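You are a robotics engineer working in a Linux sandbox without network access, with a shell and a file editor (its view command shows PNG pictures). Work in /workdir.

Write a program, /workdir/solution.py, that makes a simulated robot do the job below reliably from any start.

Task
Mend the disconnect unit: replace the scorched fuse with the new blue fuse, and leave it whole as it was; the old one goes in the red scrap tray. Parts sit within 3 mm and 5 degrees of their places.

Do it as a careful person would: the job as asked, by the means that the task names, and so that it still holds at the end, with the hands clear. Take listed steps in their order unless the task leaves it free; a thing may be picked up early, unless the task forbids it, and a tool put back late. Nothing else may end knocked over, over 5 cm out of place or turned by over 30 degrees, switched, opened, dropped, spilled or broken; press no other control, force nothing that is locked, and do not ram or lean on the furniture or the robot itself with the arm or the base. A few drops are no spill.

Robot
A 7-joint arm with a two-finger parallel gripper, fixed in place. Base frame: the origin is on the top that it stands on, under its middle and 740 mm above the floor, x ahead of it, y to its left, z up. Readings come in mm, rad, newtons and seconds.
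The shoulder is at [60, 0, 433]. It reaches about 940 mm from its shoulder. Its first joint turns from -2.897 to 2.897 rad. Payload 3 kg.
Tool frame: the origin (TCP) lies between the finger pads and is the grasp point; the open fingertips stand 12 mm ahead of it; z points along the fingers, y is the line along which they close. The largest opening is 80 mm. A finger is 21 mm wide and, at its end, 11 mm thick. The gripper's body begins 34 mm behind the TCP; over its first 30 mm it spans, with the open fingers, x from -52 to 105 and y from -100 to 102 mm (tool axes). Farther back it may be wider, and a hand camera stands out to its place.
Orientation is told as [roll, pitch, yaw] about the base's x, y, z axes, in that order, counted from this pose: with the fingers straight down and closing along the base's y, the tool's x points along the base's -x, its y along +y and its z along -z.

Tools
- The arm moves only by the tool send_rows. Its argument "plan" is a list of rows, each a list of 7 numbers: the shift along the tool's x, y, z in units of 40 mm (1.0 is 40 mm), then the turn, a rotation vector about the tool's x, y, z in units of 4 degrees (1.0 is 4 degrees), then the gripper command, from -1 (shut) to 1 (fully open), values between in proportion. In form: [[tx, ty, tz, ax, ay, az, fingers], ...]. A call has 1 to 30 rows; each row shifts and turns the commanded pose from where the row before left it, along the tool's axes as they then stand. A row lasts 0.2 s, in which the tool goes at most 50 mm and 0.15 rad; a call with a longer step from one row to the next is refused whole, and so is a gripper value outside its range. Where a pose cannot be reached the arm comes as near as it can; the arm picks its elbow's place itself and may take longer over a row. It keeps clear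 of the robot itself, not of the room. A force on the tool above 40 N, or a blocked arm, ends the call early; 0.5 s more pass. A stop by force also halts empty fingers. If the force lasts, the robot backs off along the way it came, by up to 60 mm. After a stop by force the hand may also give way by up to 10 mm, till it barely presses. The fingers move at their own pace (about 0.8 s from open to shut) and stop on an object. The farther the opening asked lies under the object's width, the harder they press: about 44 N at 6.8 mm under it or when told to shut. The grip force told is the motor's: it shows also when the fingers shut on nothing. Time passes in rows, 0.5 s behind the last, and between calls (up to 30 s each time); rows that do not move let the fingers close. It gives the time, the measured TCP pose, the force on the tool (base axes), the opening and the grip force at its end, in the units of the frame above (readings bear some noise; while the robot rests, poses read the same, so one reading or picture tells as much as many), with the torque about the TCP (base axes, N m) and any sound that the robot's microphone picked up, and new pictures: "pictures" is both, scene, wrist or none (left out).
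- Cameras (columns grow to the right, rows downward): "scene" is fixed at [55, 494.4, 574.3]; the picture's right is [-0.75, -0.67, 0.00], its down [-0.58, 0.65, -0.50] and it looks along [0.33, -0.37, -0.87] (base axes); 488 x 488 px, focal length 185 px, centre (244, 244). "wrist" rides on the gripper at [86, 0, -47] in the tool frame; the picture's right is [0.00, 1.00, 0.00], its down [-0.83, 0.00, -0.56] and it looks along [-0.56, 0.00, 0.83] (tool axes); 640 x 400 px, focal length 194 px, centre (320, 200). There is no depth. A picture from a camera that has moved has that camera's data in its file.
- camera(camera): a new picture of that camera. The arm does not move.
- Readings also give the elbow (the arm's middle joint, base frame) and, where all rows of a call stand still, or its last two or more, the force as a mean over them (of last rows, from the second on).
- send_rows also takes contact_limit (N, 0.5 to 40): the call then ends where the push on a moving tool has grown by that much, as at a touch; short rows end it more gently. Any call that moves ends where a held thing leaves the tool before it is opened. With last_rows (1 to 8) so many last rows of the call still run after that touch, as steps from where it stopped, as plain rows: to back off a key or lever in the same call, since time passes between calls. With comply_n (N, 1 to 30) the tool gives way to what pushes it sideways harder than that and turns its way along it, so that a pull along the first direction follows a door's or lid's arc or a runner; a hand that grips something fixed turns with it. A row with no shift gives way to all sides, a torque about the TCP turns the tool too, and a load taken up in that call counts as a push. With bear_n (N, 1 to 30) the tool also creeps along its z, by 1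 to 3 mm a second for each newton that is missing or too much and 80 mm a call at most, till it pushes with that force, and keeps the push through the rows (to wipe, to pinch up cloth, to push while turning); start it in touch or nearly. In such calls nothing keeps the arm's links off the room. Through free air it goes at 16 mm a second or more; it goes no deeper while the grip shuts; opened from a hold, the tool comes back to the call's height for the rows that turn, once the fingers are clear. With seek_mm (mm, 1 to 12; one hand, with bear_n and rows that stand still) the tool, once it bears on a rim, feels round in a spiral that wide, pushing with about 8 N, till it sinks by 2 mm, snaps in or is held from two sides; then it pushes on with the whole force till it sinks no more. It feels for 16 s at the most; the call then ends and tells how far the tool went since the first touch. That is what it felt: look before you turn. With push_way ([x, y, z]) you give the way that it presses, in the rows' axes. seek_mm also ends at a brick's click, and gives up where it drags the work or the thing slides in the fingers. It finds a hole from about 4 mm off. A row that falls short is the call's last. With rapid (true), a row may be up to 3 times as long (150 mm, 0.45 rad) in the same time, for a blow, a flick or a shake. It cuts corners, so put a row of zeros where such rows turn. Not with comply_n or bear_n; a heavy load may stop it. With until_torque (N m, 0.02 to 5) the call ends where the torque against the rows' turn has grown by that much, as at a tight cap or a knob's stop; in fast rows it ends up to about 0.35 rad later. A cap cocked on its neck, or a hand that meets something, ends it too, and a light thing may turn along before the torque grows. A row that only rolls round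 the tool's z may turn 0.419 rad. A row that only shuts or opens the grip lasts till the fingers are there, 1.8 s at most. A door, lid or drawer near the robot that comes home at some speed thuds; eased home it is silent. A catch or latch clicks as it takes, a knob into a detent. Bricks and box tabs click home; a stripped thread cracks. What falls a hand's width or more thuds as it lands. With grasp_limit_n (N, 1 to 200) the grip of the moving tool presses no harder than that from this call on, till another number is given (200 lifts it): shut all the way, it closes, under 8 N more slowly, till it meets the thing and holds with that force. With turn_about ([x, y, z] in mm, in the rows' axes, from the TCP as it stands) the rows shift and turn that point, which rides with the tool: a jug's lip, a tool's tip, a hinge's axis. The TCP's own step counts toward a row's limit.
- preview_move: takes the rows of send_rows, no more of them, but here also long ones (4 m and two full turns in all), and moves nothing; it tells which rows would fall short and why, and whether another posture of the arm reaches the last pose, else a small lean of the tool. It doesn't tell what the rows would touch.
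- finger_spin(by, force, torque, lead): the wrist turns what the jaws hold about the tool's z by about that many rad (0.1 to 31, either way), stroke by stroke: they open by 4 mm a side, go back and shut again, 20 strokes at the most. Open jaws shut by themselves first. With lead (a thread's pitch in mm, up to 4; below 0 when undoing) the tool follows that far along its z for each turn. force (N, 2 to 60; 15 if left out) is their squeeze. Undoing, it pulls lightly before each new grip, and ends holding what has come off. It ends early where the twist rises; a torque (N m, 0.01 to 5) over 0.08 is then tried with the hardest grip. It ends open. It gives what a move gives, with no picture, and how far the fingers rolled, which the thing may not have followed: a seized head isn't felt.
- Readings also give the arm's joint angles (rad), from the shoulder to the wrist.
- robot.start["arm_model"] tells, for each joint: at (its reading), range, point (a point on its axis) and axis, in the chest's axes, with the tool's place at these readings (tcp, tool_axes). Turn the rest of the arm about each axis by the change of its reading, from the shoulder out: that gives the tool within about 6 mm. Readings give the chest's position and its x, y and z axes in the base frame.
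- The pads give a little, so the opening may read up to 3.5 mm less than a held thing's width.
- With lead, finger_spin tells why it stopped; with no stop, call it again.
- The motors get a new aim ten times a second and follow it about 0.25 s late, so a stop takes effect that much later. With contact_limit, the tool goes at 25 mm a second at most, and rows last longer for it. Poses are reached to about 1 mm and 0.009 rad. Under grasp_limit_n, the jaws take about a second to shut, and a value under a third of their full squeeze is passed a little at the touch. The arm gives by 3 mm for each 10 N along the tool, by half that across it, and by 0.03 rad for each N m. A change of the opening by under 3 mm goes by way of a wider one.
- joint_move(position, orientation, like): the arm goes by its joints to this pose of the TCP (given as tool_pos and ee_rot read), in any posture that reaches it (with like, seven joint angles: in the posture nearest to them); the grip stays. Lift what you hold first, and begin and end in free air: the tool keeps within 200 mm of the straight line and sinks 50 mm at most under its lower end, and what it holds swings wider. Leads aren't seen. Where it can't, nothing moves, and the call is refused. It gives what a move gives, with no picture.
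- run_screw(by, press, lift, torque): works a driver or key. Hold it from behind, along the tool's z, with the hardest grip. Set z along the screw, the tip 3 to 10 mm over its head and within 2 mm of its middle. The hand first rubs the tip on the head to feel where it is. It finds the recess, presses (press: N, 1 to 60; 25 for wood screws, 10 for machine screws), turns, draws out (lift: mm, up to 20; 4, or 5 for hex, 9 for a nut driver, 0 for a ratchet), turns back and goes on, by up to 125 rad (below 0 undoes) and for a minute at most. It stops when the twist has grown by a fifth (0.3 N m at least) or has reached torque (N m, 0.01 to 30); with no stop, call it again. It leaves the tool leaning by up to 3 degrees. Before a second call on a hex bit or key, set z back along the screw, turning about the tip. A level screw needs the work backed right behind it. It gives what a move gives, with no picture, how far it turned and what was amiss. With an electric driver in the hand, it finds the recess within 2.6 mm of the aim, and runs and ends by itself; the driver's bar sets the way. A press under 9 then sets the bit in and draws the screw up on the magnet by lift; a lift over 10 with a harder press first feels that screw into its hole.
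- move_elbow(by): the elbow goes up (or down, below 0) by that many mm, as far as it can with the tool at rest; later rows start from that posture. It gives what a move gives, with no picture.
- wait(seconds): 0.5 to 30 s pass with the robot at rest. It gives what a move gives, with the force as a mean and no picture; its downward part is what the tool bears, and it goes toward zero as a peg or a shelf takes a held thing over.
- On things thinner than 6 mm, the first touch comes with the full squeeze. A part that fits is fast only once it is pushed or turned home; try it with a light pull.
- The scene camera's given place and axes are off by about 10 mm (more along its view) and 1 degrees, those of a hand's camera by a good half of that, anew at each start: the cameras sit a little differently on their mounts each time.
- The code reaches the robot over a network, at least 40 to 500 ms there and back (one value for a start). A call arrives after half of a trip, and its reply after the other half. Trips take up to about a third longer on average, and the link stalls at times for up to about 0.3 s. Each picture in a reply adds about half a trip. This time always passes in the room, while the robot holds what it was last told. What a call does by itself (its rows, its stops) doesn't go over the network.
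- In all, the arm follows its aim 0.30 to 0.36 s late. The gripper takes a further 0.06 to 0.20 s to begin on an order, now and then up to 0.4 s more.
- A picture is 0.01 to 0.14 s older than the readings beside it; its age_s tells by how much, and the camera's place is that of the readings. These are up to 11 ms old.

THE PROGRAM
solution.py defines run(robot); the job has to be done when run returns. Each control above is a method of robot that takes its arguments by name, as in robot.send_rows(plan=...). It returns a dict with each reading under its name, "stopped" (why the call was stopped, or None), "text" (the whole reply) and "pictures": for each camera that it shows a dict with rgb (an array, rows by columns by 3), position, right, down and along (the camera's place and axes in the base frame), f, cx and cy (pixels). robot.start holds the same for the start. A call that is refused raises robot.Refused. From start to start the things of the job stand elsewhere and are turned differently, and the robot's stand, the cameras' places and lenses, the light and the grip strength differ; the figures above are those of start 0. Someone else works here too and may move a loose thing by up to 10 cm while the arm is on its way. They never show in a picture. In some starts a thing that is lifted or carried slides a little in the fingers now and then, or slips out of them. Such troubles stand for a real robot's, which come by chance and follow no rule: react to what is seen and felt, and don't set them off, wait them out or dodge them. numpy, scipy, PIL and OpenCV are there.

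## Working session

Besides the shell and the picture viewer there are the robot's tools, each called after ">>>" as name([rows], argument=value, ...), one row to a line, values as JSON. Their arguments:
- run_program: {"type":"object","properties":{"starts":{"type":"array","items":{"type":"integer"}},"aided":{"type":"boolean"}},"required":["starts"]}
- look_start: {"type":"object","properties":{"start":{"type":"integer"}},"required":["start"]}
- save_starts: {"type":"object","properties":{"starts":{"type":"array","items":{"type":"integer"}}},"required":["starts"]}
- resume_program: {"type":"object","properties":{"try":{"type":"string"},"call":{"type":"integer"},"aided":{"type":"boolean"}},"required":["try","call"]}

Start 0 reads:
time: 0.0
tool_pos: [364.3, 315.6, 302.2]
ee_rot: [0.0, 0.0, 0.0]
ft_force: [0.8, 0.2, -0.7]
moment: [0.01, 0.02, -0.02]
width: 80.3
grasp_force: 0.0
joint angles: [0.745, -0.117, 0.059, 2.58, 0.01, 0.677, 0.796]
elbow: [89.6, 35.1, 755.7]
chest position: [0.1, -0.0, 433.2]
chest axes: [[1.0, 0.0, 0.0], [0.0, 1.0, 0.0], [0.0, 0.0, 1.0]]
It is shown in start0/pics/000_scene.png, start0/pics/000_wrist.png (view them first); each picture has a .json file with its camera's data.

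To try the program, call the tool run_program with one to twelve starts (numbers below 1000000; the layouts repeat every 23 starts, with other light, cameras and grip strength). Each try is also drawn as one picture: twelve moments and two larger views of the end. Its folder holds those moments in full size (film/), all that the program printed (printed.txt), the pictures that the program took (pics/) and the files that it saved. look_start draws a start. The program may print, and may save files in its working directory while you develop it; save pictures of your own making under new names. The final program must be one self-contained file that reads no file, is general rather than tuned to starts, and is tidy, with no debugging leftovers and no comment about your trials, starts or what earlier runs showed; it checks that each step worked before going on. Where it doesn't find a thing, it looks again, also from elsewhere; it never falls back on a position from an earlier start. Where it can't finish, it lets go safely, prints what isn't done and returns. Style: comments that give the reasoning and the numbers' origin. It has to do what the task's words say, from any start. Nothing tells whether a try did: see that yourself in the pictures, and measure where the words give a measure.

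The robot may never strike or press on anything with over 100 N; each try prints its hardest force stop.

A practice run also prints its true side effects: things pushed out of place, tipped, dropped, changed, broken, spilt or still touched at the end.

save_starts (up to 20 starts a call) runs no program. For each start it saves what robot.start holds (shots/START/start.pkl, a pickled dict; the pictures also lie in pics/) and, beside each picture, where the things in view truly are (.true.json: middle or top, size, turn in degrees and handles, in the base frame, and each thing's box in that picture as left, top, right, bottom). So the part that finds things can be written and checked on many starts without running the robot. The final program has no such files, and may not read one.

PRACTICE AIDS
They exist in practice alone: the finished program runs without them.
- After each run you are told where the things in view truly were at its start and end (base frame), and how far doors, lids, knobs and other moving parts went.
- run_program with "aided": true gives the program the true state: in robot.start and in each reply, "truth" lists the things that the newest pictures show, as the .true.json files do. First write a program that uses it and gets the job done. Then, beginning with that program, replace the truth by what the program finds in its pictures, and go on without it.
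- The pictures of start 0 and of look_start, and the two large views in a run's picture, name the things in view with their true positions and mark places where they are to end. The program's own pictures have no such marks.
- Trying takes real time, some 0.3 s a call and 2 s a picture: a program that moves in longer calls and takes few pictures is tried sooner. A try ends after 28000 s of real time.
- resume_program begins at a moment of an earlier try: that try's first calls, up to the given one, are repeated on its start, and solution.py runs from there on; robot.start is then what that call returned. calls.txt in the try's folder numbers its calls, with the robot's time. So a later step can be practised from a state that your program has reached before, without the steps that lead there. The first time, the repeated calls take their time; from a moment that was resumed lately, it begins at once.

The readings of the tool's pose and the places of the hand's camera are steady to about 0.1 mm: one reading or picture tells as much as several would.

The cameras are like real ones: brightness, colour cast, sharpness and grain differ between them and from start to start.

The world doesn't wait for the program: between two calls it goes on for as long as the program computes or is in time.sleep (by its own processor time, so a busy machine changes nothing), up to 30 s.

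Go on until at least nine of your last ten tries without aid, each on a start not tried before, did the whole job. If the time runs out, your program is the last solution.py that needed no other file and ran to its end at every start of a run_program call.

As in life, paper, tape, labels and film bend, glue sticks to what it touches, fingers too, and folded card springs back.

```bash
cd /workdir; ls -laR . | head -50; cat start0/pics/*.json; nproc; python3 -V
```

```text
.:
total 16
drwxr-xr-x  4 agent agent 4096 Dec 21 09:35 .
drwxr-xr-x 22 root  root  4096 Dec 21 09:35 ..
drwxr-xr-x  2 agent agent 4096 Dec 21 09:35 pics
drwxr-xr-x  3 agent agent 4096 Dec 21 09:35 start0

./pics:
total 8
drwxr-xr-x 2 agent agent 4096 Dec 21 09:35 .
drwxr-xr-x 4 agent agent 4096 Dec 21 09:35 ..

./start0:
total 12
drwxr-xr-x 3 agent agent 4096 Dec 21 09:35 .
drwxr-xr-x 4 agent agent 4096 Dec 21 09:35 ..
drwxr-xr-x 2 agent agent 4096 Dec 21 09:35 pics

./start0/pics:
total 584
drwxr-xr-x 2 agent agent   4096 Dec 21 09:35 .
drwxr-xr-x 3 agent agent   4096 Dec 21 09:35 ..
-rw-r--r-- 1 agent agent    194 Jan  1  1970 000_scene.json
-rw-r--r-- 1 agent agent 326520 Jan  1  1970 000_scene.png
-rw-r--r-- 1 agent agent    193 Jan  1  1970 000_wrist.json
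-rw-r--r-- 1 agent agent 252096 Jan  1  1970 000_wrist.png
{"position": [55.0, 494.4, 574.3], "right": [-0.7457, -0.6663, 0.0], "down": [-0.5777, 0.6465, -0.4984], "along": [0.3321, -0.3716, -0.867], "f": 185.0, "cx": 244.0, "cy": 244.0, "age_s": 0.081}{"position": [278.7, 316.4, 350.7], "right": [0.0002, 1.0, -0.0012], "down": [0.8267, 0.0005, 0.5626], "along": [0.5626, -0.0011, -0.8267], "f": 193.8, "cx": 320.0, "cy": 200.0, "age_s": 0.093}2
Python 3.13.15
```

View /workdir/start0/pics/000_scene.png

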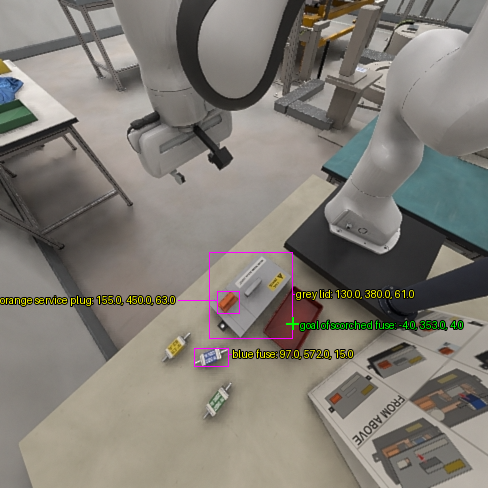

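View /workdir/start0/pics/000_wrist.png

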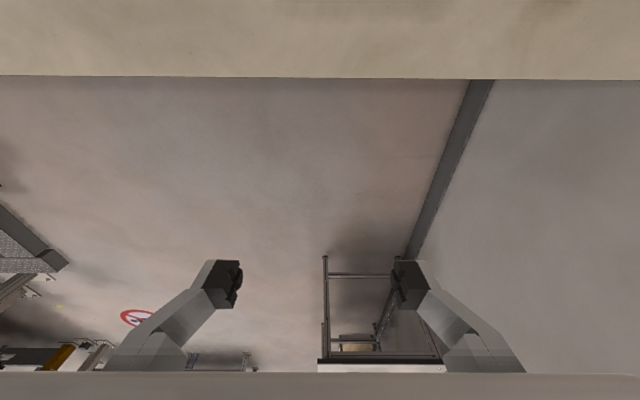

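>>> save_starts(starts=[0,1,2,3,4,5,6,7,8,9,10,11,12,13,14,15,16,17,18,19])

```text
shots/0: start.pkl, pics/000_scene.true.json, pics/000_wrist.true.json
shots/1: start.pkl, pics/000_scene.true.json, pics/000_wrist.true.json
shots/2: start.pkl, pics/000_scene.true.json, pics/000_wrist.true.json
shots/3: start.pkl, pics/000_scene.true.json, pics/000_wrist.true.json
shots/4: start.pkl, pics/000_scene.true.json, pics/000_wrist.true.json
shots/5: start.pkl, pics/000_scene.true.json, pics/000_wrist.true.json
shots/6: start.pkl, pics/000_scene.true.json, pics/000_wrist.true.json
shots/7: start.pkl, pics/000_scene.true.json, pics/000_wrist.true.json
shots/8: start.pkl, pics/000_scene.true.json, pics/000_wrist.true.json
shots/9: start.pkl, pics/000_scene.true.json, pics/000_wrist.true.json
shots/10: start.pkl, pics/000_scene.true.json, pics/000_wrist.true.json
shots/11: start.pkl, pics/000_scene.true.json, pics/000_wrist.true.json
shots/12: start.pkl, pics/000_scene.true.json, pics/000_wrist.true.json
shots/13: start.pkl, pics/000_scene.true.json, pics/000_wrist.true.json
shots/14: start.pkl, pics/000_scene.true.json, pics/000_wrist.true.json
shots/15: start.pkl, pics/000_scene.true.json, pics/000_wrist.true.json
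shots/16: start.pkl, pics/000_scene.true.json, pics/000_wrist.true.json
shots/17: start.pkl, pics/000_scene.true.json, pics/000_wrist.true.json
shots/18: start.pkl, pics/000_scene.true.json, pics/000_wrist.true.json
shots/19: start.pkl, pics/000_scene.true.json, pics/000_wrist.true.json
```

>>> look_start(start=1)

```text
time: 0.0
tool_pos: [478.1, 82.1, 343.4]
ee_rot: [0.0, 0.0, 0.0]
ft_force: [0.3, 0.0, 0.5]
moment: [-0.04, 0.04, 0.0]
width: 80.3
grasp_force: 0.1
joint angles: [0.157, -0.237, 0.038, 2.581, 0.012, 0.798, 0.185]
elbow: [65.8, 8.0, 757.8]
chest position: [0.1, 0.1, 432.9]
chest axes: [[1.0, -0.0002, 0.0], [0.0002, 1.0, 0.0], [0.0, 0.0, 1.0]]
pictures: runs/002_start1/pics/000_scene.png, runs/002_start1/pics/000_wrist.png
```

```bash
cd /workdir; cat shots/0/pics/*.true.json; echo; cat shots/1/pics/*.true.json; python3 -c "
import pickle
d=pickle.load(open('shots/0/start.pkl','rb'))
for k,v in d.items():
    if k=='pictures':
        for c,p in v.items(): print(c,{a:(b if a!='rgb' else b.shape) for a,b in p.items()})
    else: print(k,repr(v))
"; ls -R shots/0 runs
```

```text
{"time_s": 0.0, "things": [{"name": "blue fuse", "centre": [97.0, 572.0, 15.0], "size": [90.0, 26.0, 30.0], "yaw": -117.0, "tilt": 0, "foot_top_z": [0.0, 30.0], "box": [194, 348, 228, 366]}, {"name": "grey lid", "centre": [130.0, 380.0, 61.0], "size": [220.0, 120.0, 34.0], "yaw": 90.0, "tilt": 0, "foot_top_z": [44.0, 78.0], "box": [209, 252, 292, 338]}, {"name": "orange service plug", "centre": [155.0, 450.0, 63.0], "size": [52.0, 32.0, 46.0], "yaw": 90.0, "tilt": 0, "foot_top_z": [40.0, 86.0], "box": [217, 291, 239, 313]}, {"name": "red scrap tray", "top": [-4.0, 353.0, 4.0], "size": [150.0, 90.0], "yaw": 95.0}]}{"time_s": 0.0, "things": [{"name": "blue fuse", "centre": [97.0,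 572.0, 15.0], "size": [90.0, 26.0, 30.0], "yaw": -117.0, "tilt": 0, "foot_top_z": [0.0, 30.0]}, {"name": "grey lid", "centre": [130.0, 380.0, 61.0], "size": [220.0, 120.0, 34.0], "yaw": 90.0, "tilt": 0, "foot_top_z": [44.0, 78.0]}, {"name": "orange service plug", "centre": [155.0, 450.0, 63.0], "size": [52.0, 32.0, 46.0], "yaw": 90.0, "tilt": 0, "foot_top_z": [40.0, 86.0]}, {"name": "red scrap tray", "top": [-4.0, 353.0, 4.0], "size": [150.0, 90.0], "yaw": 95.0}]}
{"time_s": 0.0, "things": [{"name": "blue fuse", "centre": [374.0, 443.0, 15.0], "size": [90.0, 26.0, 30.0], "yaw": -98.0, "tilt": 0, "foot_top_z": [0.0, 30.0], "box": [263, 333, 278, 368]}, {"name": "grey lid", "centre": [431.0, 247.0, 61.0], "size": [220.0, 120.0, 34.0], "yaw": 45.0, "tilt": 0, "foot_top_z": [44.0, 78.0], "box": [225, 254, 300, 309]}, {"name": "orange service plug", "centre": [499.0, 279.0, 63.0], "size": [52.0, 32.0, 46.0], "yaw": 45.0, "tilt": 0, "foot_top_z": [40.0, 86.0], "box": [231, 272, 250, 289]}, {"name": "red scrap tray", "top": [244.0, 239.0, 4.0], "size": [150.0, 90.0], "yaw": 46.0}, {"name": "red scrap tray", "centre": [244.0, 239.0, 18.0], "size": [160.0, 100.0, 35.0], "yaw": 46.0, "tilt": 0, "foot_top_z": [0.0, 35.0], "box": [290, 271, 348, 320]}]}{"time_s": 0.0, "things": [{"name": "blue fuse", "centre": [374.0, 443.0, 15.0], "size": [90.0, 26.0, 30.0], "yaw": -98.0, "tilt": 0, "foot_top_z": [0.0, 30.0], "box": [515, 44, 574, 70]}, {"name": "grey lid", "centre": [431.0, 247.0, 61.0], "size": [220.0, 120.0, 34.0], "yaw": 45.0, "tilt": 0, "foot_top_z": [44.0, 78.0], "box": [349, 0, 487, 170]}, {"name": "orange service plug", "centre": [499.0, 279.0, 63.0], "size": [52.0, 32.0, 46.0], "yaw": 45.0, "tilt": 0, "foot_top_z": [40.0, 86.0], "box": [414, 126, 447, 160]}, {"name": "red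 scrap tray", "top": [244.0, 239.0, 4.0], "size": [150.0, 90.0], "yaw": 46.0}, {"name": "red scrap tray", "centre": [244.0, 239.0, 18.0], "size": [160.0, 100.0, 35.0], "yaw": 46.0, "tilt": 0, "foot_top_z": [0.0, 35.0], "box": [428, 0, 469, 22]}]}stopped None
text 'time: 0.0\ntool_pos: [364.3, 315.6, 302.2]\nee_rot: [0.0, 0.0, 0.0]\nft_force: [0.8, 0.2, -0.7]\nmoment: [0.01, 0.02, -0.02]\nwidth: 80.3\ngrasp_force: 0.0\njoint angles: [0.745, -0.117, 0.059, 2.58, 0.01, 0.677, 0.796]\nelbow: [89.6, 35.1, 755.7]\nchest position: [0.1, -0.0, 433.2]\nchest axes: [[1.0, 0.0, 0.0], [0.0, 1.0, 0.0], [0.0, 0.0, 1.0]]'
time 0.0
tool_pos [364.3, 315.6, 302.2]
ee_rot [0.0, 0.0, 0.0]
ft_force [0.8, 0.2, -0.7]
moment [0.01, 0.02, -0.02]
width 80.3
grasp_force 0.0
joint angles [0.745, -0.117, 0.059, 2.58, 0.01, 0.677, 0.796]
elbow [89.6, 35.1, 755.7]
chest position [0.1, -0.0, 433.2]
chest axes [[1.0, 0.0, 0.0], [0.0, 1.0, 0.0], [0.0, 0.0, 1.0]]
scene {'position': array([ 55. , 494.4, 574.3]), 'right': array([-0.7457, -0.6663,  0.    ]), 'down': array([-0.5777,  0.6465, -0.4984]), 'along': array([ 0.3321, -0.3716, -0.867 ]), 'f': 185.0, 'cx': 244.0, 'cy': 244.0, 'age_s': 0.081, 'rgb': (488, 488, 3)}
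wrist {'position': array([278.7, 316.4, 350.7]), 'right': array([ 2.0e-04,  1.0e+00, -1.2e-03]), 'down': array([8.267e-01, 5.000e-04, 5.626e-01]), 'along': array([ 0.5626, -0.0011, -0.8267]), 'f': 193.8, 'cx': 320.0, 'cy': 200.0, 'age_s': 0.093, 'rgb': (400, 640, 3)}
arm_model {'at': [0.74508, -0.11659, 0.05952, 2.58012, 0.011, 0.67789, 0.7957], 'range': [[-2.86234, 2.86234], [-1.72788, 1.72788], [-2.86234, 2.86234], [0.10472, 3.03687], [-2.86234, 2.86234], [-0.57596, 3.12414], [-3.64774, 2.07694]], 'point': [[60.0, 0.0, 0.0], [60.0, 0.0, 0.0], [33.0, -24.9, 313.9], [89.8, 34.2, 323.5], [302.6, 252.7, 76.1], [302.6, 252.7, 76.1], [364.2, 315.6, -30.9]], 'axis': [[0.0, 0.0, 1.0], [-0.678, 0.7351, 0.0], [-0.0854, -0.0788, 0.9932], [-0.7203, 0.6936, -0.0069], [0.4389, 0.448, -0.7789], [-0.7143, 0.6998, 0.0], [0.0, 0.0, -1.0]], 'slides': [False, False, False, False, False, False, False], 'tcp': [364.2, 315.6, -130.9], 'tool_axes': [[-1.0, 0.0001, 0.0], [0.0001, 1.0, 0.0], [0.0, 0.0, -1.0]]}
runs:
002_start1

runs/002_start1:
pics

runs/002_start1/pics:
000_scene.json
000_scene.png
000_wrist.json
000_wrist.png

shots/0:
pics
start.pkl

shots/0/pics:
000_scene.json
000_scene.png
000_scene.true.json
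000_wrist.json
000_wrist.png
000_wrist.true.json
```

View /workdir/runs/002_start1/pics/000_scene.png

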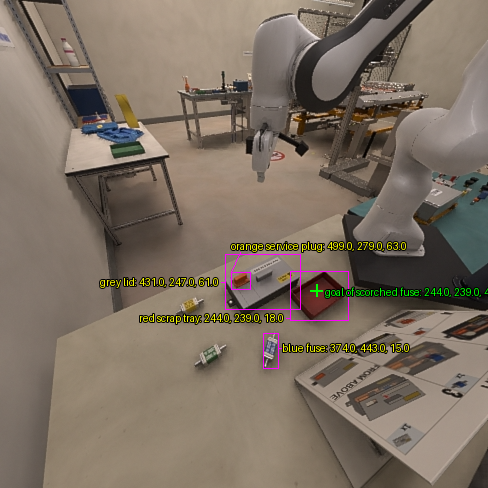

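View /workdir/runs/002_start1/pics/000_wrist.png

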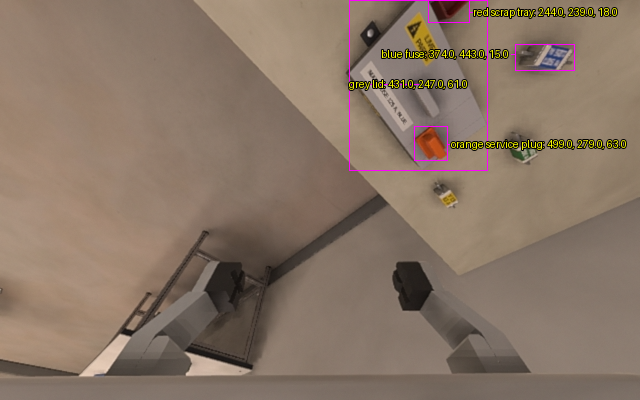

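```bash
cd /workdir; mkdir -p my; python3 -c "
import pickle,json,numpy as np
from PIL import Image
ims=[]
for s in range(20):
    d=pickle.load(open(f'shots/{s}/start.pkl','rb'))
    p=d['pictures']['scene']; w=d['pictures']['wrist']
    t=json.load(open(f'shots/{s}/pics/000_scene.true.json'))
    print(s,d['tool_pos'],d['ee_rot'],'cam',p['position'],p['f'],p['rgb'].shape,w['f'],w['rgb'].shape)
    print('    ',[(x['name'][:9],x.get('centre',x.get('top')),x['yaw']) for x in t['things']])
    ims.append(Image.fromarray(p['rgb']))
for k in range(2):
    M=Image.new('RGB',(488*4,488*3))
    for i,im in enumerate(ims[k*12:k*12+12]): M.paste(im,((i%4)*488,(i//4)*488))
    M.save(f'my/m{k}.png')
"
```

```text
0 [364.3, 315.6, 302.2] [0.0, 0.0, 0.0] cam [ 55.  494.4 574.3] 185.0 (488, 488, 3) 193.8 (400, 640, 3)
     [('blue fuse', [97.0, 572.0, 15.0], -117.0), ('grey lid', [130.0, 380.0, 61.0], 90.0), ('orange se', [155.0, 450.0, 63.0], 90.0), ('red scrap', [-4.0, 353.0, 4.0], 95.0)]
1 [478.1, 82.1, 343.4] [0.0, 0.0, 0.0] cam [402.5 639.6 576.8] 189.2 (488, 488, 3) 193.8 (400, 640, 3)
     [('blue fuse', [374.0, 443.0, 15.0], -98.0), ('grey lid', [431.0, 247.0, 61.0], 45.0), ('orange se', [499.0, 279.0, 63.0], 45.0), ('red scrap', [244.0, 239.0, 4.0], 46.0), ('red scrap', [244.0, 239.0, 18.0], 46.0)]
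2 [328.5, 368.0, 327.6] [0.0, 0.0, 0.0] cam [ 222.2 -486.5  741. ] 211.9 (488, 488, 3) 193.8 (400, 640, 3)
     [('blue fuse', [586.0, 445.0, 15.0], 47.0), ('grey lid', [431.0, 247.0, 61.0], 45.0), ('orange se', [499.0, 279.0, 63.0], 45.0), ('red scrap', [296.0, 340.0, 4.0], 25.0), ('red scrap', [296.0, 340.0, 18.0], 25.0), ('leaflet', [113.0, 448.0, 133.0], 44.0), ('green fus', [523.0, 495.0, 15.0], 45.0), ('yellow fu', [636.0, 382.0, 15.0], 45.0)]
3 [-102.3, 474.3, 257.8] [0.0, 0.0, 0.0] cam [214.6 645.3 574.1] 204.2 (488, 488, 3) 193.8 (400, 640, 3)
     [('blue fuse', [195.0, 715.0, 15.0], -3.0), ('grey lid', [230.0, 480.0, 61.0], 90.0), ('orange se', [255.0, 550.0, 63.0], 90.0), ('red scrap', [83.0, 374.0, 4.0], 98.0), ('leaflet', [-144.0, 497.0, 133.0], 103.0), ('red scrap', [83.0, 374.0, 18.0], 98.0), ('green fus', [120.0, 720.0, 15.0], 90.0)]
4 [430.4, -224.0, 353.3] [0.0, 0.0, 0.0] cam [  54.7 -640.   737.1] 243.4 (488, 488, 3) 193.8 (400, 640, 3)
     [('blue fuse', [399.0, 274.0, 15.0], -13.0), ('grey lid', [467.0, 71.0, 61.0], 45.0), ('orange se', [534.0, 102.0, 63.0], 45.0), ('red scrap', [301.0, 171.0, 4.0], 43.0)]
5 [42.4, 427.6, 318.0] [0.0, 0.0, 0.0] cam [215.5 497.1 573.2] 188.3 (488, 488, 3) 193.8 (400, 640, 3)
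     [('blue fuse', [329.0, 545.0, 15.0], -66.0), ('grey lid', [361.0, 318.0, 61.0], 45.0), ('orange se', [428.0, 350.0, 63.0], 45.0), ('red scrap', [240.0, 431.0, 4.0], 39.0), ('leaflet', [118.0, 614.0, 133.0], 34.0), ('red scrap', [240.0, 431.0, 18.0], 39.0)]
6 [474.0, 103.6, 334.4] [0.0, 0.0, 0.0] cam [396.2 639.  577.7] 211.5 (488, 488, 3) 193.8 (400, 640, 3)
     [('blue fuse', [372.0, 359.0, 15.0], -41.0), ('grey lid', [431.0, 177.0, 61.0], 45.0), ('orange se', [499.0, 209.0, 63.0], 45.0), ('red scrap', [229.0, 182.0, 4.0], 33.0), ('yellow fu', [636.0, 311.0, 15.0], 45.0), ('red scrap', [229.0, 182.0, 18.0], 33.0)]
7 [479.4, 122.2, 353.4] [0.0, 0.0, 0.0] cam [401.6 638.2 578.1] 184.6 (488, 488, 3) 193.8 (400, 640, 3)
     [('blue fuse', [399.0, 371.0, 15.0], -23.0), ('grey lid', [467.0, 212.0, 61.0], 45.0), ('orange se', [534.0, 244.0, 63.0], 45.0), ('red scrap', [270.0, 241.0, 4.0], 42.0), ('red scrap', [270.0, 241.0, 18.0], 42.0), ('yellow fu', [672.0, 346.0, 15.0], 45.0)]
8 [513.7, 117.8, 274.6] [0.0, 0.0, 0.0] cam [401.  642.  734.7] 244.4 (488, 488, 3) 193.8 (400, 640, 3)
     [('blue fuse', [481.0, 389.0, 15.0], -53.0), ('grey lid', [502.0, 177.0, 61.0], 45.0), ('orange se', [569.0, 208.0, 63.0], 45.0), ('red scrap', [332.0, 297.0, 4.0], 34.0), ('red scrap', [332.0, 297.0, 18.0], 34.0), ('yellow fu', [707.0, 311.0, 15.0], 45.0), ('green fus', [594.0, 424.0, 15.0], 45.0)]
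9 [-3.7, 446.0, 307.4] [0.0, 0.0, 0.0] cam [396.3 643.9 734.1] 211.2 (488, 488, 3) 193.8 (400, 640, 3)
     [('blue fuse', [334.0, 585.0, 15.0], 73.0), ('grey lid', [230.0, 480.0, 61.0], 90.0), ('orange se', [255.0, 550.0, 63.0], 90.0), ('red scrap', [61.0, 430.0, 4.0], 87.0), ('leaflet', [-118.0, 591.0, 133.0], 92.0), ('red scrap', [61.0, 430.0, 18.0], 87.0), ('green fus', [120.0, 720.0, 15.0], 90.0)]
10 [-160.0, 457.9, 264.9] [0.002, 0.0, 0.002] cam [390.9 497.3 575.6] 199.6 (488, 488, 3) 193.8 (400, 640, 3)
     [('blue fuse', [261.0, 636.0, 15.0], -167.0), ('grey lid', [180.0, 480.0, 61.0], 90.0), ('orange se', [205.0, 550.0, 63.0], 90.0), ('red scrap', [41.0, 416.0, 4.0], 84.0), ('leaflet', [-157.0, 438.0, 133.0], 92.0), ('red scrap', [41.0, 416.0, 18.0], 84.0), ('green fus', [70.0, 720.0, 15.0], 90.0)]
11 [528.5, -158.3, 283.3] [0.0, 0.0, 0.0] cam [  59.1 -643.6  737.2] 188.0 (488, 488, 3) 193.8 (400, 640, 3)
     [('blue fuse', [447.0, 230.0, 15.0], 169.0), ('grey lid', [467.0, 71.0, 61.0], 45.0), ('orange se', [534.0, 102.0, 63.0], 45.0), ('red scrap', [269.0, 117.0, 4.0], 29.0)]
12 [454.8, 168.3, 303.5] [0.0, 0.0, -0.001] cam [396.9 640.8 575.8] 211.9 (488, 488, 3) 193.8 (400, 640, 3)
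     [('blue fuse', [448.0, 408.0, 15.0], -97.0), ('grey lid', [431.0, 247.0, 61.0], 45.0), ('orange se', [499.0, 279.0, 63.0], 45.0), ('red scrap', [274.0, 298.0, 4.0], 36.0), ('red scrap', [274.0, 298.0, 18.0], 36.0), ('yellow fu', [636.0, 382.0, 15.0], 45.0), ('green fus', [523.0, 495.0, 15.0], 45.0)]
13 [287.2, 311.2, 338.1] [0.0, 0.0, 0.0] cam [ 402.7 -638.1  738.5] 187.1 (488, 488, 3) 193.8 (400, 640, 3)
     [('blue fuse', [599.0, 42.0, 15.0], -83.0), ('grey lid', [537.0, 141.0, 61.0], 45.0), ('orange se', [605.0, 173.0, 63.0], 45.0), ('red scrap', [392.0, 234.0, 4.0], 66.0), ('leaflet', [343.0, 460.0, 133.0], 46.0), ('red scrap', [392.0, 234.0, 18.0], 66.0)]
14 [302.7, 357.1, 306.5] [0.001, 0.0, 0.0] cam [400.5 492.9 574.1] 222.7 (488, 488, 3) 193.8 (400, 640, 3)
     [('blue fuse', [707.0, 354.0, 15.0], 76.0), ('grey lid', [537.0, 141.0, 61.0], 45.0), ('orange se', [605.0, 173.0, 63.0], 45.0), ('red scrap', [415.0, 233.0, 4.0], 42.0), ('leaflet', [358.0, 490.0, 133.0], 59.0), ('red scrap', [415.0, 233.0, 18.0], 42.0), ('green fus', [629.0, 389.0, 15.0], 45.0)]
15 [492.2, 266.9, 359.0] [0.0, 0.0, 0.0] cam [ 399.5 -636.5  740.6] 221.7 (488, 488, 3) 193.8 (400, 640, 3)
     [('blue fuse', [603.0, 172.0, 15.0], 42.0), ('grey lid', [467.0, 141.0, 61.0], 45.0), ('orange se', [534.0, 173.0, 63.0], 45.0), ('red scrap', [288.0, 212.0, 4.0], 26.0), ('green fus', [559.0, 389.0, 15.0], 45.0), ('yellow fu', [672.0, 276.0, 15.0], 45.0), ('red scrap', [288.0, 212.0, 18.0], 26.0), ('leaflet', [237.0, 447.0, 133.0], 43.0)]
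16 [492.8, 145.1, 288.6] [0.0, 0.0, 0.0] cam [ 55.1 644.2 734.5] 200.7 (488, 488, 3) 193.8 (400, 640, 3)
     [('blue fuse', [293.0, 632.0, 15.0], -141.0), ('grey lid', [330.0, 430.0, 61.0], 90.0), ('orange se', [355.0, 500.0, 63.0], 90.0), ('red scrap', [157.0, 428.0, 4.0], 84.0)]
17 [512.2, 225.8, 340.7] [0.0, 0.0, 0.0] cam [ 226.8 -492.6  736.1] 246.7 (488, 488, 3) 193.8 (400, 640, 3)
     [('blue fuse', [616.0, -157.0, 15.0], -1.0), ('grey lid', [380.0, -180.0, 61.0], 0.0), ('orange se', [450.0, -205.0, 63.0], 0.0), ('red scrap', [265.0, -28.0, 4.0], 0.0), ('leaflet', [442.0, 159.0, 133.0], 0.0)]
18 [359.6, 325.5, 266.0] [0.0, 0.0, 0.0] cam [ 57.1 500.2 574. ] 190.2 (488, 488, 3) 193.8 (400, 640, 3)
     [('blue fuse', [332.0, 727.0, 15.0], 147.0), ('grey lid', [330.0, 380.0, 61.0], 90.0), ('orange se', [355.0, 450.0, 63.0], 90.0), ('red scrap', [162.0, 349.0, 4.0], 94.0), ('red scrap', [162.0, 349.0, 18.0], 94.0), ('yellow fu', [380.0, 620.0, 15.0], 90.0), ('green fus', [220.0, 620.0, 15.0], 90.0), ('leaflet', [-33.0, 460.0, 133.0], 86.0)]
19 [384.0, 401.9, 321.4] [0.0, 0.0, 0.0] cam [229.2 641.9 578.6] 189.0 (488, 488, 3) 193.8 (400, 640, 3)
     [('blue fuse', [620.0, 471.0, 15.0], -169.0), ('grey lid', [396.0, 212.0, 61.0], 45.0), ('orange se', [463.0, 244.0, 63.0], 45.0), ('red scrap', [270.0, 294.0, 4.0], 42.0), ('green fus', [488.0, 460.0, 15.0], 45.0), ('leaflet', [183.0, 527.0, 133.0], 47.0), ('red scrap', [270.0, 294.0, 18.0], 42.0), ('yellow fu', [601.0, 346.0, 15.0], 45.0)]
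```

View /workdir/my/m0.png

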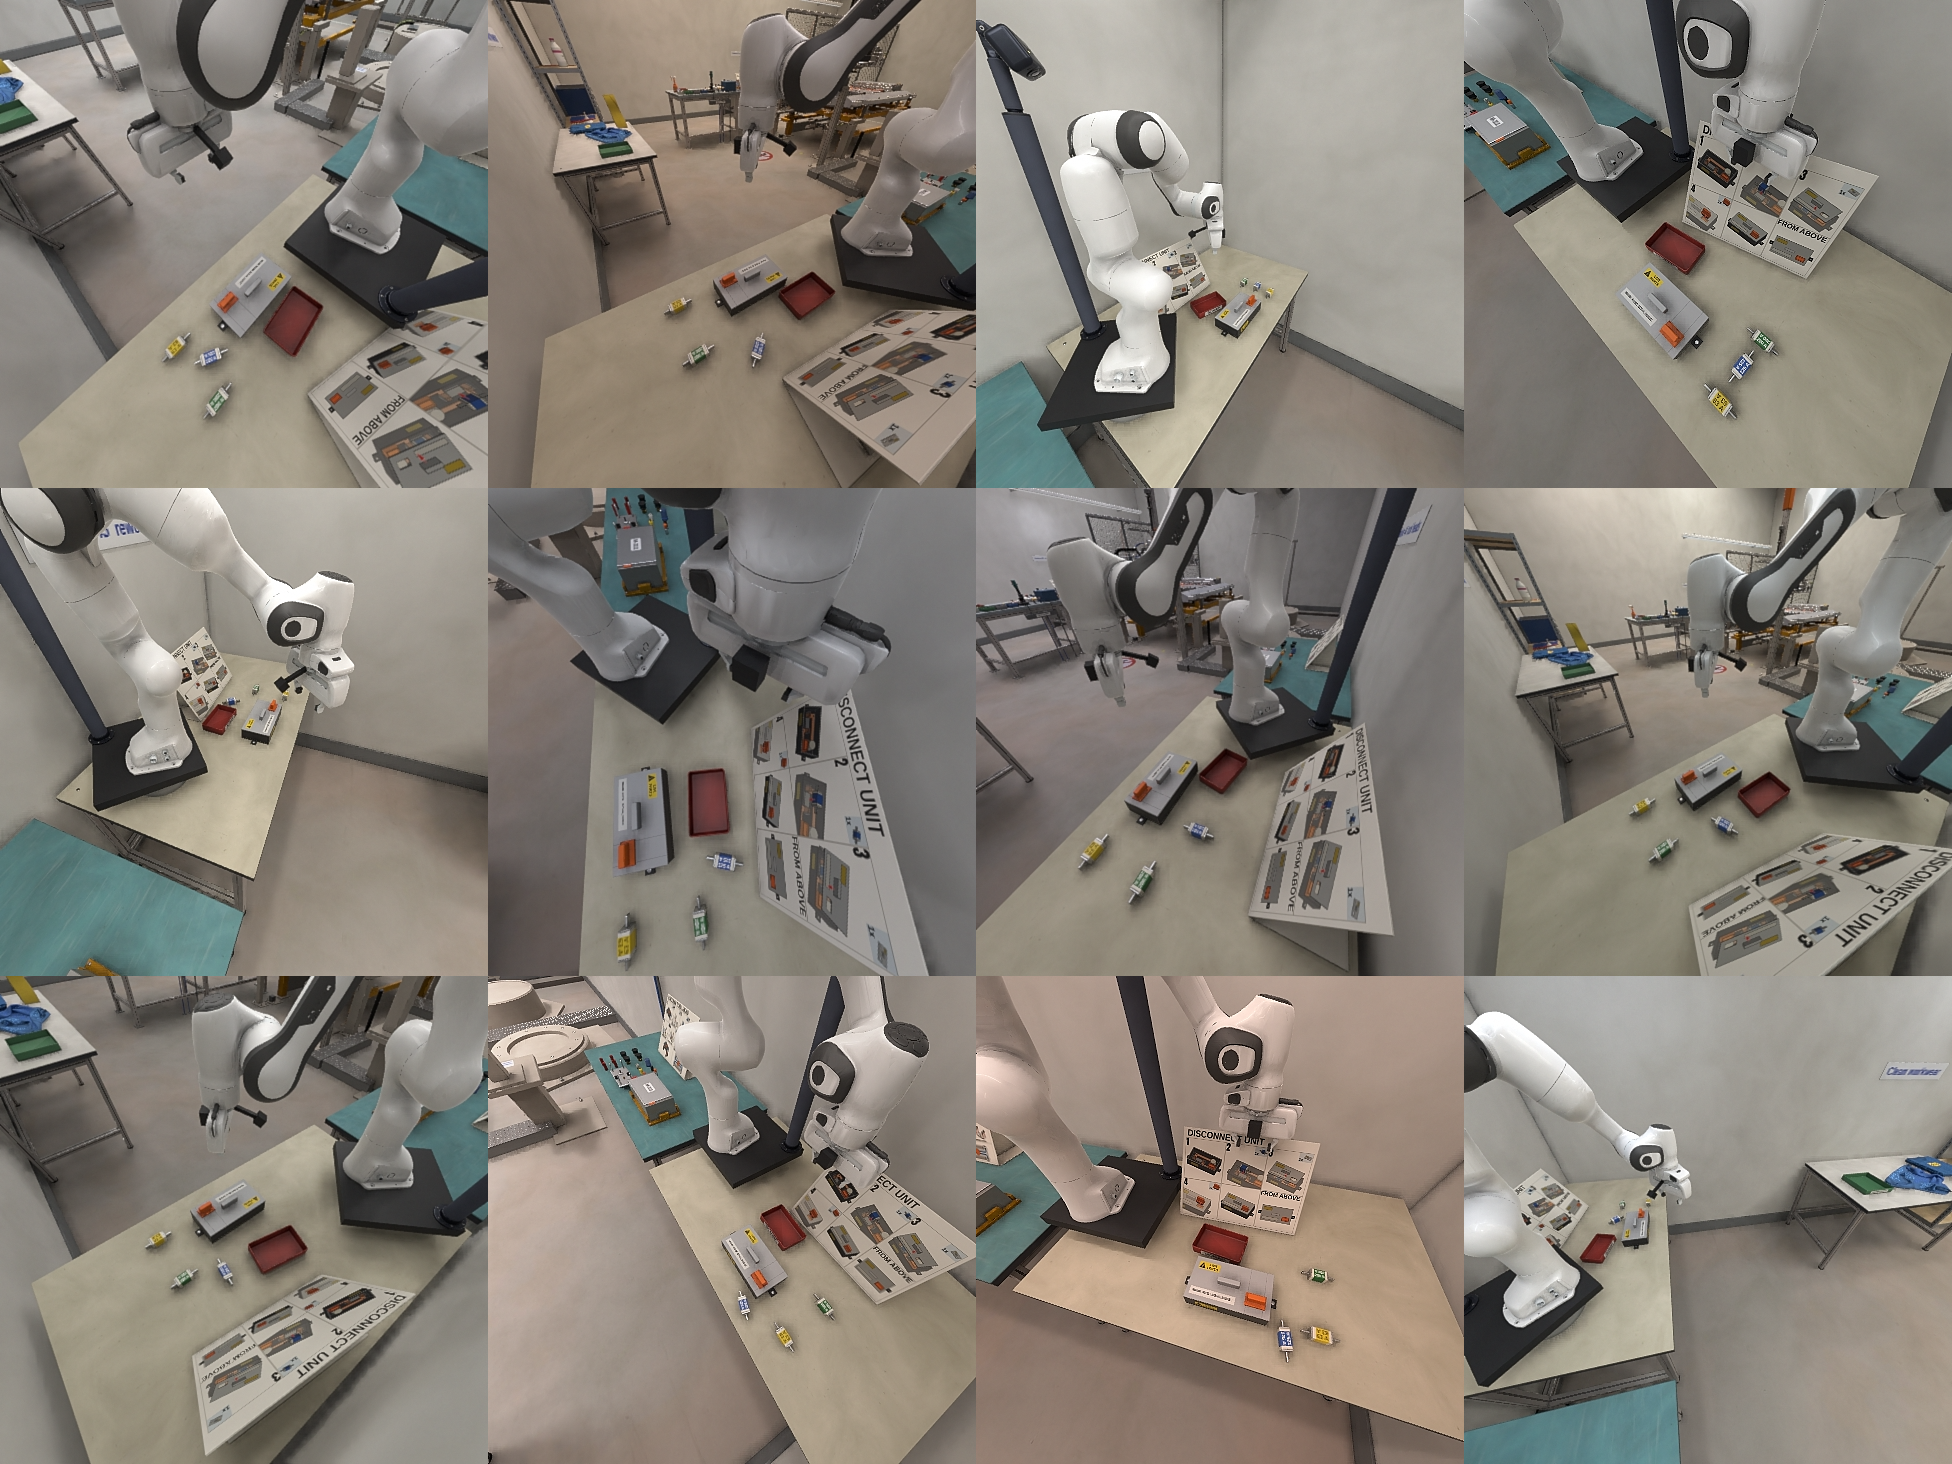

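>>> save_starts(starts=[20,21,22,23,24,25,26,27,28,29,30,31,32,33,34,35,36,37,38,39])

```text
shots/20: start.pkl, pics/000_scene.true.json, pics/000_wrist.true.json
shots/21: start.pkl, pics/000_scene.true.json, pics/000_wrist.true.json
shots/22: start.pkl, pics/000_scene.true.json, pics/000_wrist.true.json
shots/23: start.pkl, pics/000_scene.true.json, pics/000_wrist.true.json
shots/24: start.pkl, pics/000_scene.true.json, pics/000_wrist.true.json
shots/25: start.pkl, pics/000_scene.true.json, pics/000_wrist.true.json
shots/26: start.pkl, pics/000_scene.true.json, pics/000_wrist.true.json
shots/27: start.pkl, pics/000_scene.true.json, pics/000_wrist.true.json
shots/28: start.pkl, pics/000_scene.true.json, pics/000_wrist.true.json
shots/29: start.pkl, pics/000_scene.true.json, pics/000_wrist.true.json
shots/30: start.pkl, pics/000_scene.true.json, pics/000_wrist.true.json
shots/31: start.pkl, pics/000_scene.true.json, pics/000_wrist.true.json
shots/32: start.pkl, pics/000_scene.true.json, pics/000_wrist.true.json
shots/33: start.pkl, pics/000_scene.true.json, pics/000_wrist.true.json
shots/34: start.pkl, pics/000_scene.true.json, pics/000_wrist.true.json
shots/35: start.pkl, pics/000_scene.true.json, pics/000_wrist.true.json
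shots/36: start.pkl, pics/000_scene.true.json, pics/000_wrist.true.json
shots/37: start.pkl, pics/000_scene.true.json, pics/000_wrist.true.json
shots/38: start.pkl, pics/000_scene.true.json, pics/000_wrist.true.json
shots/39: start.pkl, pics/000_scene.true.json, pics/000_wrist.true.json
```

```bash
cd /workdir; python3 -c "
import pickle,json,numpy as np
from PIL import Image
ims=[]
for s in range(12,40):
    d=pickle.load(open(f'shots/{s}/start.pkl','rb'))
    p=d['pictures']['scene']; w=d['pictures']['wrist']
    t=json.load(open(f'shots/{s}/pics/000_scene.true.json'))
    if s>=20 and s<27:
      print(s,d['tool_pos'],d['ee_rot'],'cam',p['position'],p['f'],p['rgb'].shape,w['f'],w['rgb'].shape)
      print('    ',[(x['name'][:9],x.get('centre',x.get('top')),x['yaw']) for x in t['things']])
    ims.append(Image.fromarray(p['rgb']))
M=Image.new('RGB',(488*4,488*3))
for i,im in enumerate(ims[:12]): M.paste(im,((i%4)*488,(i//4)*488))
M.save(f'my/m1.png')
print(json.load(open(f'shots/2/pics/000_scene.true.json')))
"
```

```text
20 [467.8, 128.0, 280.5] [0.0, 0.0, 0.0] cam [220.1 640.8 575.3] 205.7 (488, 488, 3) 193.8 (400, 640, 3)
     [('blue fuse', [196.0, 611.0, 15.0], -1.0), ('grey lid', [330.0, 480.0, 61.0], 90.0), ('orange se', [355.0, 550.0, 63.0], 90.0), ('red scrap', [188.0, 410.0, 4.0], 83.0)]
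21 [457.1, -162.2, 347.7] [0.002, 0.0, 0.0] cam [  55.3 -493.3  735. ] 199.9 (488, 488, 3) 193.8 (400, 640, 3)
     [('blue fuse', [571.0, 33.0, 15.0], 76.0), ('grey lid', [502.0, 106.0, 61.0], 45.0), ('orange se', [569.0, 138.0, 63.0], 45.0), ('red scrap', [310.0, 107.0, 4.0], 43.0)]
22 [474.4, 219.9, 363.7] [0.0, 0.0, 0.0] cam [221.  492.7 734.2] 243.8 (488, 488, 3) 193.8 (400, 640, 3)
     [('blue fuse', [383.0, 183.0, 15.0], -23.0), ('grey lid', [361.0, 318.0, 61.0], 45.0), ('orange se', [428.0, 350.0, 63.0], 45.0), ('red scrap', [245.0, 416.0, 4.0], 41.0), ('yellow fu', [566.0, 452.0, 15.0], 45.0)]
23 [315.8, 368.4, 346.1] [0.0, 0.0, 0.0] cam [ 50.1 641.3 735. ] 194.6 (488, 488, 3) 193.8 (400, 640, 3)
     [('blue fuse', [97.0, 572.0, 15.0], -117.0), ('grey lid', [130.0, 380.0, 61.0], 90.0), ('orange se', [155.0, 450.0, 63.0], 90.0), ('red scrap', [-4.0, 353.0, 4.0], 95.0), ('yellow fu', [180.0, 620.0, 15.0], 90.0)]
24 [102.3, 524.3, 354.0] [0.0, 0.0, 0.0] cam [394.1 641.6 576.3] 198.0 (488, 488, 3) 193.8 (400, 640, 3)
     [('blue fuse', [374.0, 443.0, 15.0], -98.0), ('grey lid', [431.0, 247.0, 61.0], 45.0), ('orange se', [499.0, 279.0, 63.0], 45.0), ('red scrap', [244.0, 239.0, 4.0], 46.0), ('leaflet', [83.0, 431.0, 133.0], 40.0)]
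25 [129.5, 404.7, 271.4] [0.0, 0.0, 0.0] cam [222.8 640.1 576.3] 201.2 (488, 488, 3) 193.8 (400, 640, 3)
     [('blue fuse', [587.0, 445.0, 15.0], 47.0), ('grey lid', [431.0, 247.0, 61.0], 45.0), ('orange se', [499.0, 279.0, 63.0], 45.0), ('red scrap', [296.0, 340.0, 4.0], 25.0), ('leaflet', [113.0, 448.0, 133.0], 44.0), ('red scrap', [296.0, 340.0, 18.0], 25.0)]
26 [280.3, 343.8, 270.2] [0.0, 0.0, 0.0] cam [216.5 646.3 733.1] 230.7 (488, 488, 3) 193.8 (400, 640, 3)
     [('blue fuse', [195.0, 715.0, 15.0], -3.0), ('grey lid', [230.0, 480.0, 61.0], 90.0), ('orange se', [255.0, 550.0, 63.0], 90.0), ('red scrap', [83.0, 374.0, 4.0], 98.0), ('red scrap', [83.0, 374.0, 18.0], 98.0)]
{'time_s': 0.0, 'things': [{'name': 'blue fuse', 'centre': [586.0, 445.0, 15.0], 'size': [90.0, 26.0, 30.0], 'yaw': 47.0, 'tilt': 0, 'foot_top_z': [0.0, 30.0], 'box': [277, 282, 285, 292]}, {'name': 'grey lid', 'centre': [431.0, 247.0, 61.0], 'size': [220.0, 120.0, 34.0], 'yaw': 45.0, 'tilt': 0, 'foot_top_z': [44.0, 78.0], 'box': [239, 292, 285, 330]}, {'name': 'orange service plug', 'centre': [499.0, 279.0, 63.0], 'size': [52.0, 32.0, 46.0], 'yaw': 45.0, 'tilt': 0, 'foot_top_z': [40.0, 86.0], 'box': [270, 295, 281, 307]}, {'name': 'red scrap tray', 'top': [296.0, 340.0, 4.0], 'size': [150.0, 90.0], 'yaw': 25.0}, {'name': 'red scrap tray', 'centre': [296.0, 340.0, 18.0], 'size': [160.0, 100.0, 35.0], 'yaw': 25.0, 'tilt': 0, 'foot_top_z': [0.0, 35.0], 'box': [214, 291, 251, 319]}, {'name': 'leaflet', 'centre': [113.0, 448.0, 133.0], 'size': [420.0, 193.0, 265.0], 'yaw': 44.0, 'tilt': 0, 'foot_top_z': [0.0, 265.0], 'box': [164, 237, 235, 315]}, {'name': 'green fuse', 'centre': [523.0, 495.0, 15.0], 'size': [90.0, 26.0, 30.0], 'yaw': 45.0, 'tilt': 0, 'foot_top_z': [0.0, 30.0], 'box': [264, 278, 272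, 287]}, {'name': 'yellow fuse', 'centre': [636.0, 382.0, 15.0], 'size': [90.0, 26.0, 30.0], 'yaw': 45.0, 'tilt': 0, 'foot_top_z': [0.0, 30.0], 'box': [290, 288, 298, 298]}]}
```

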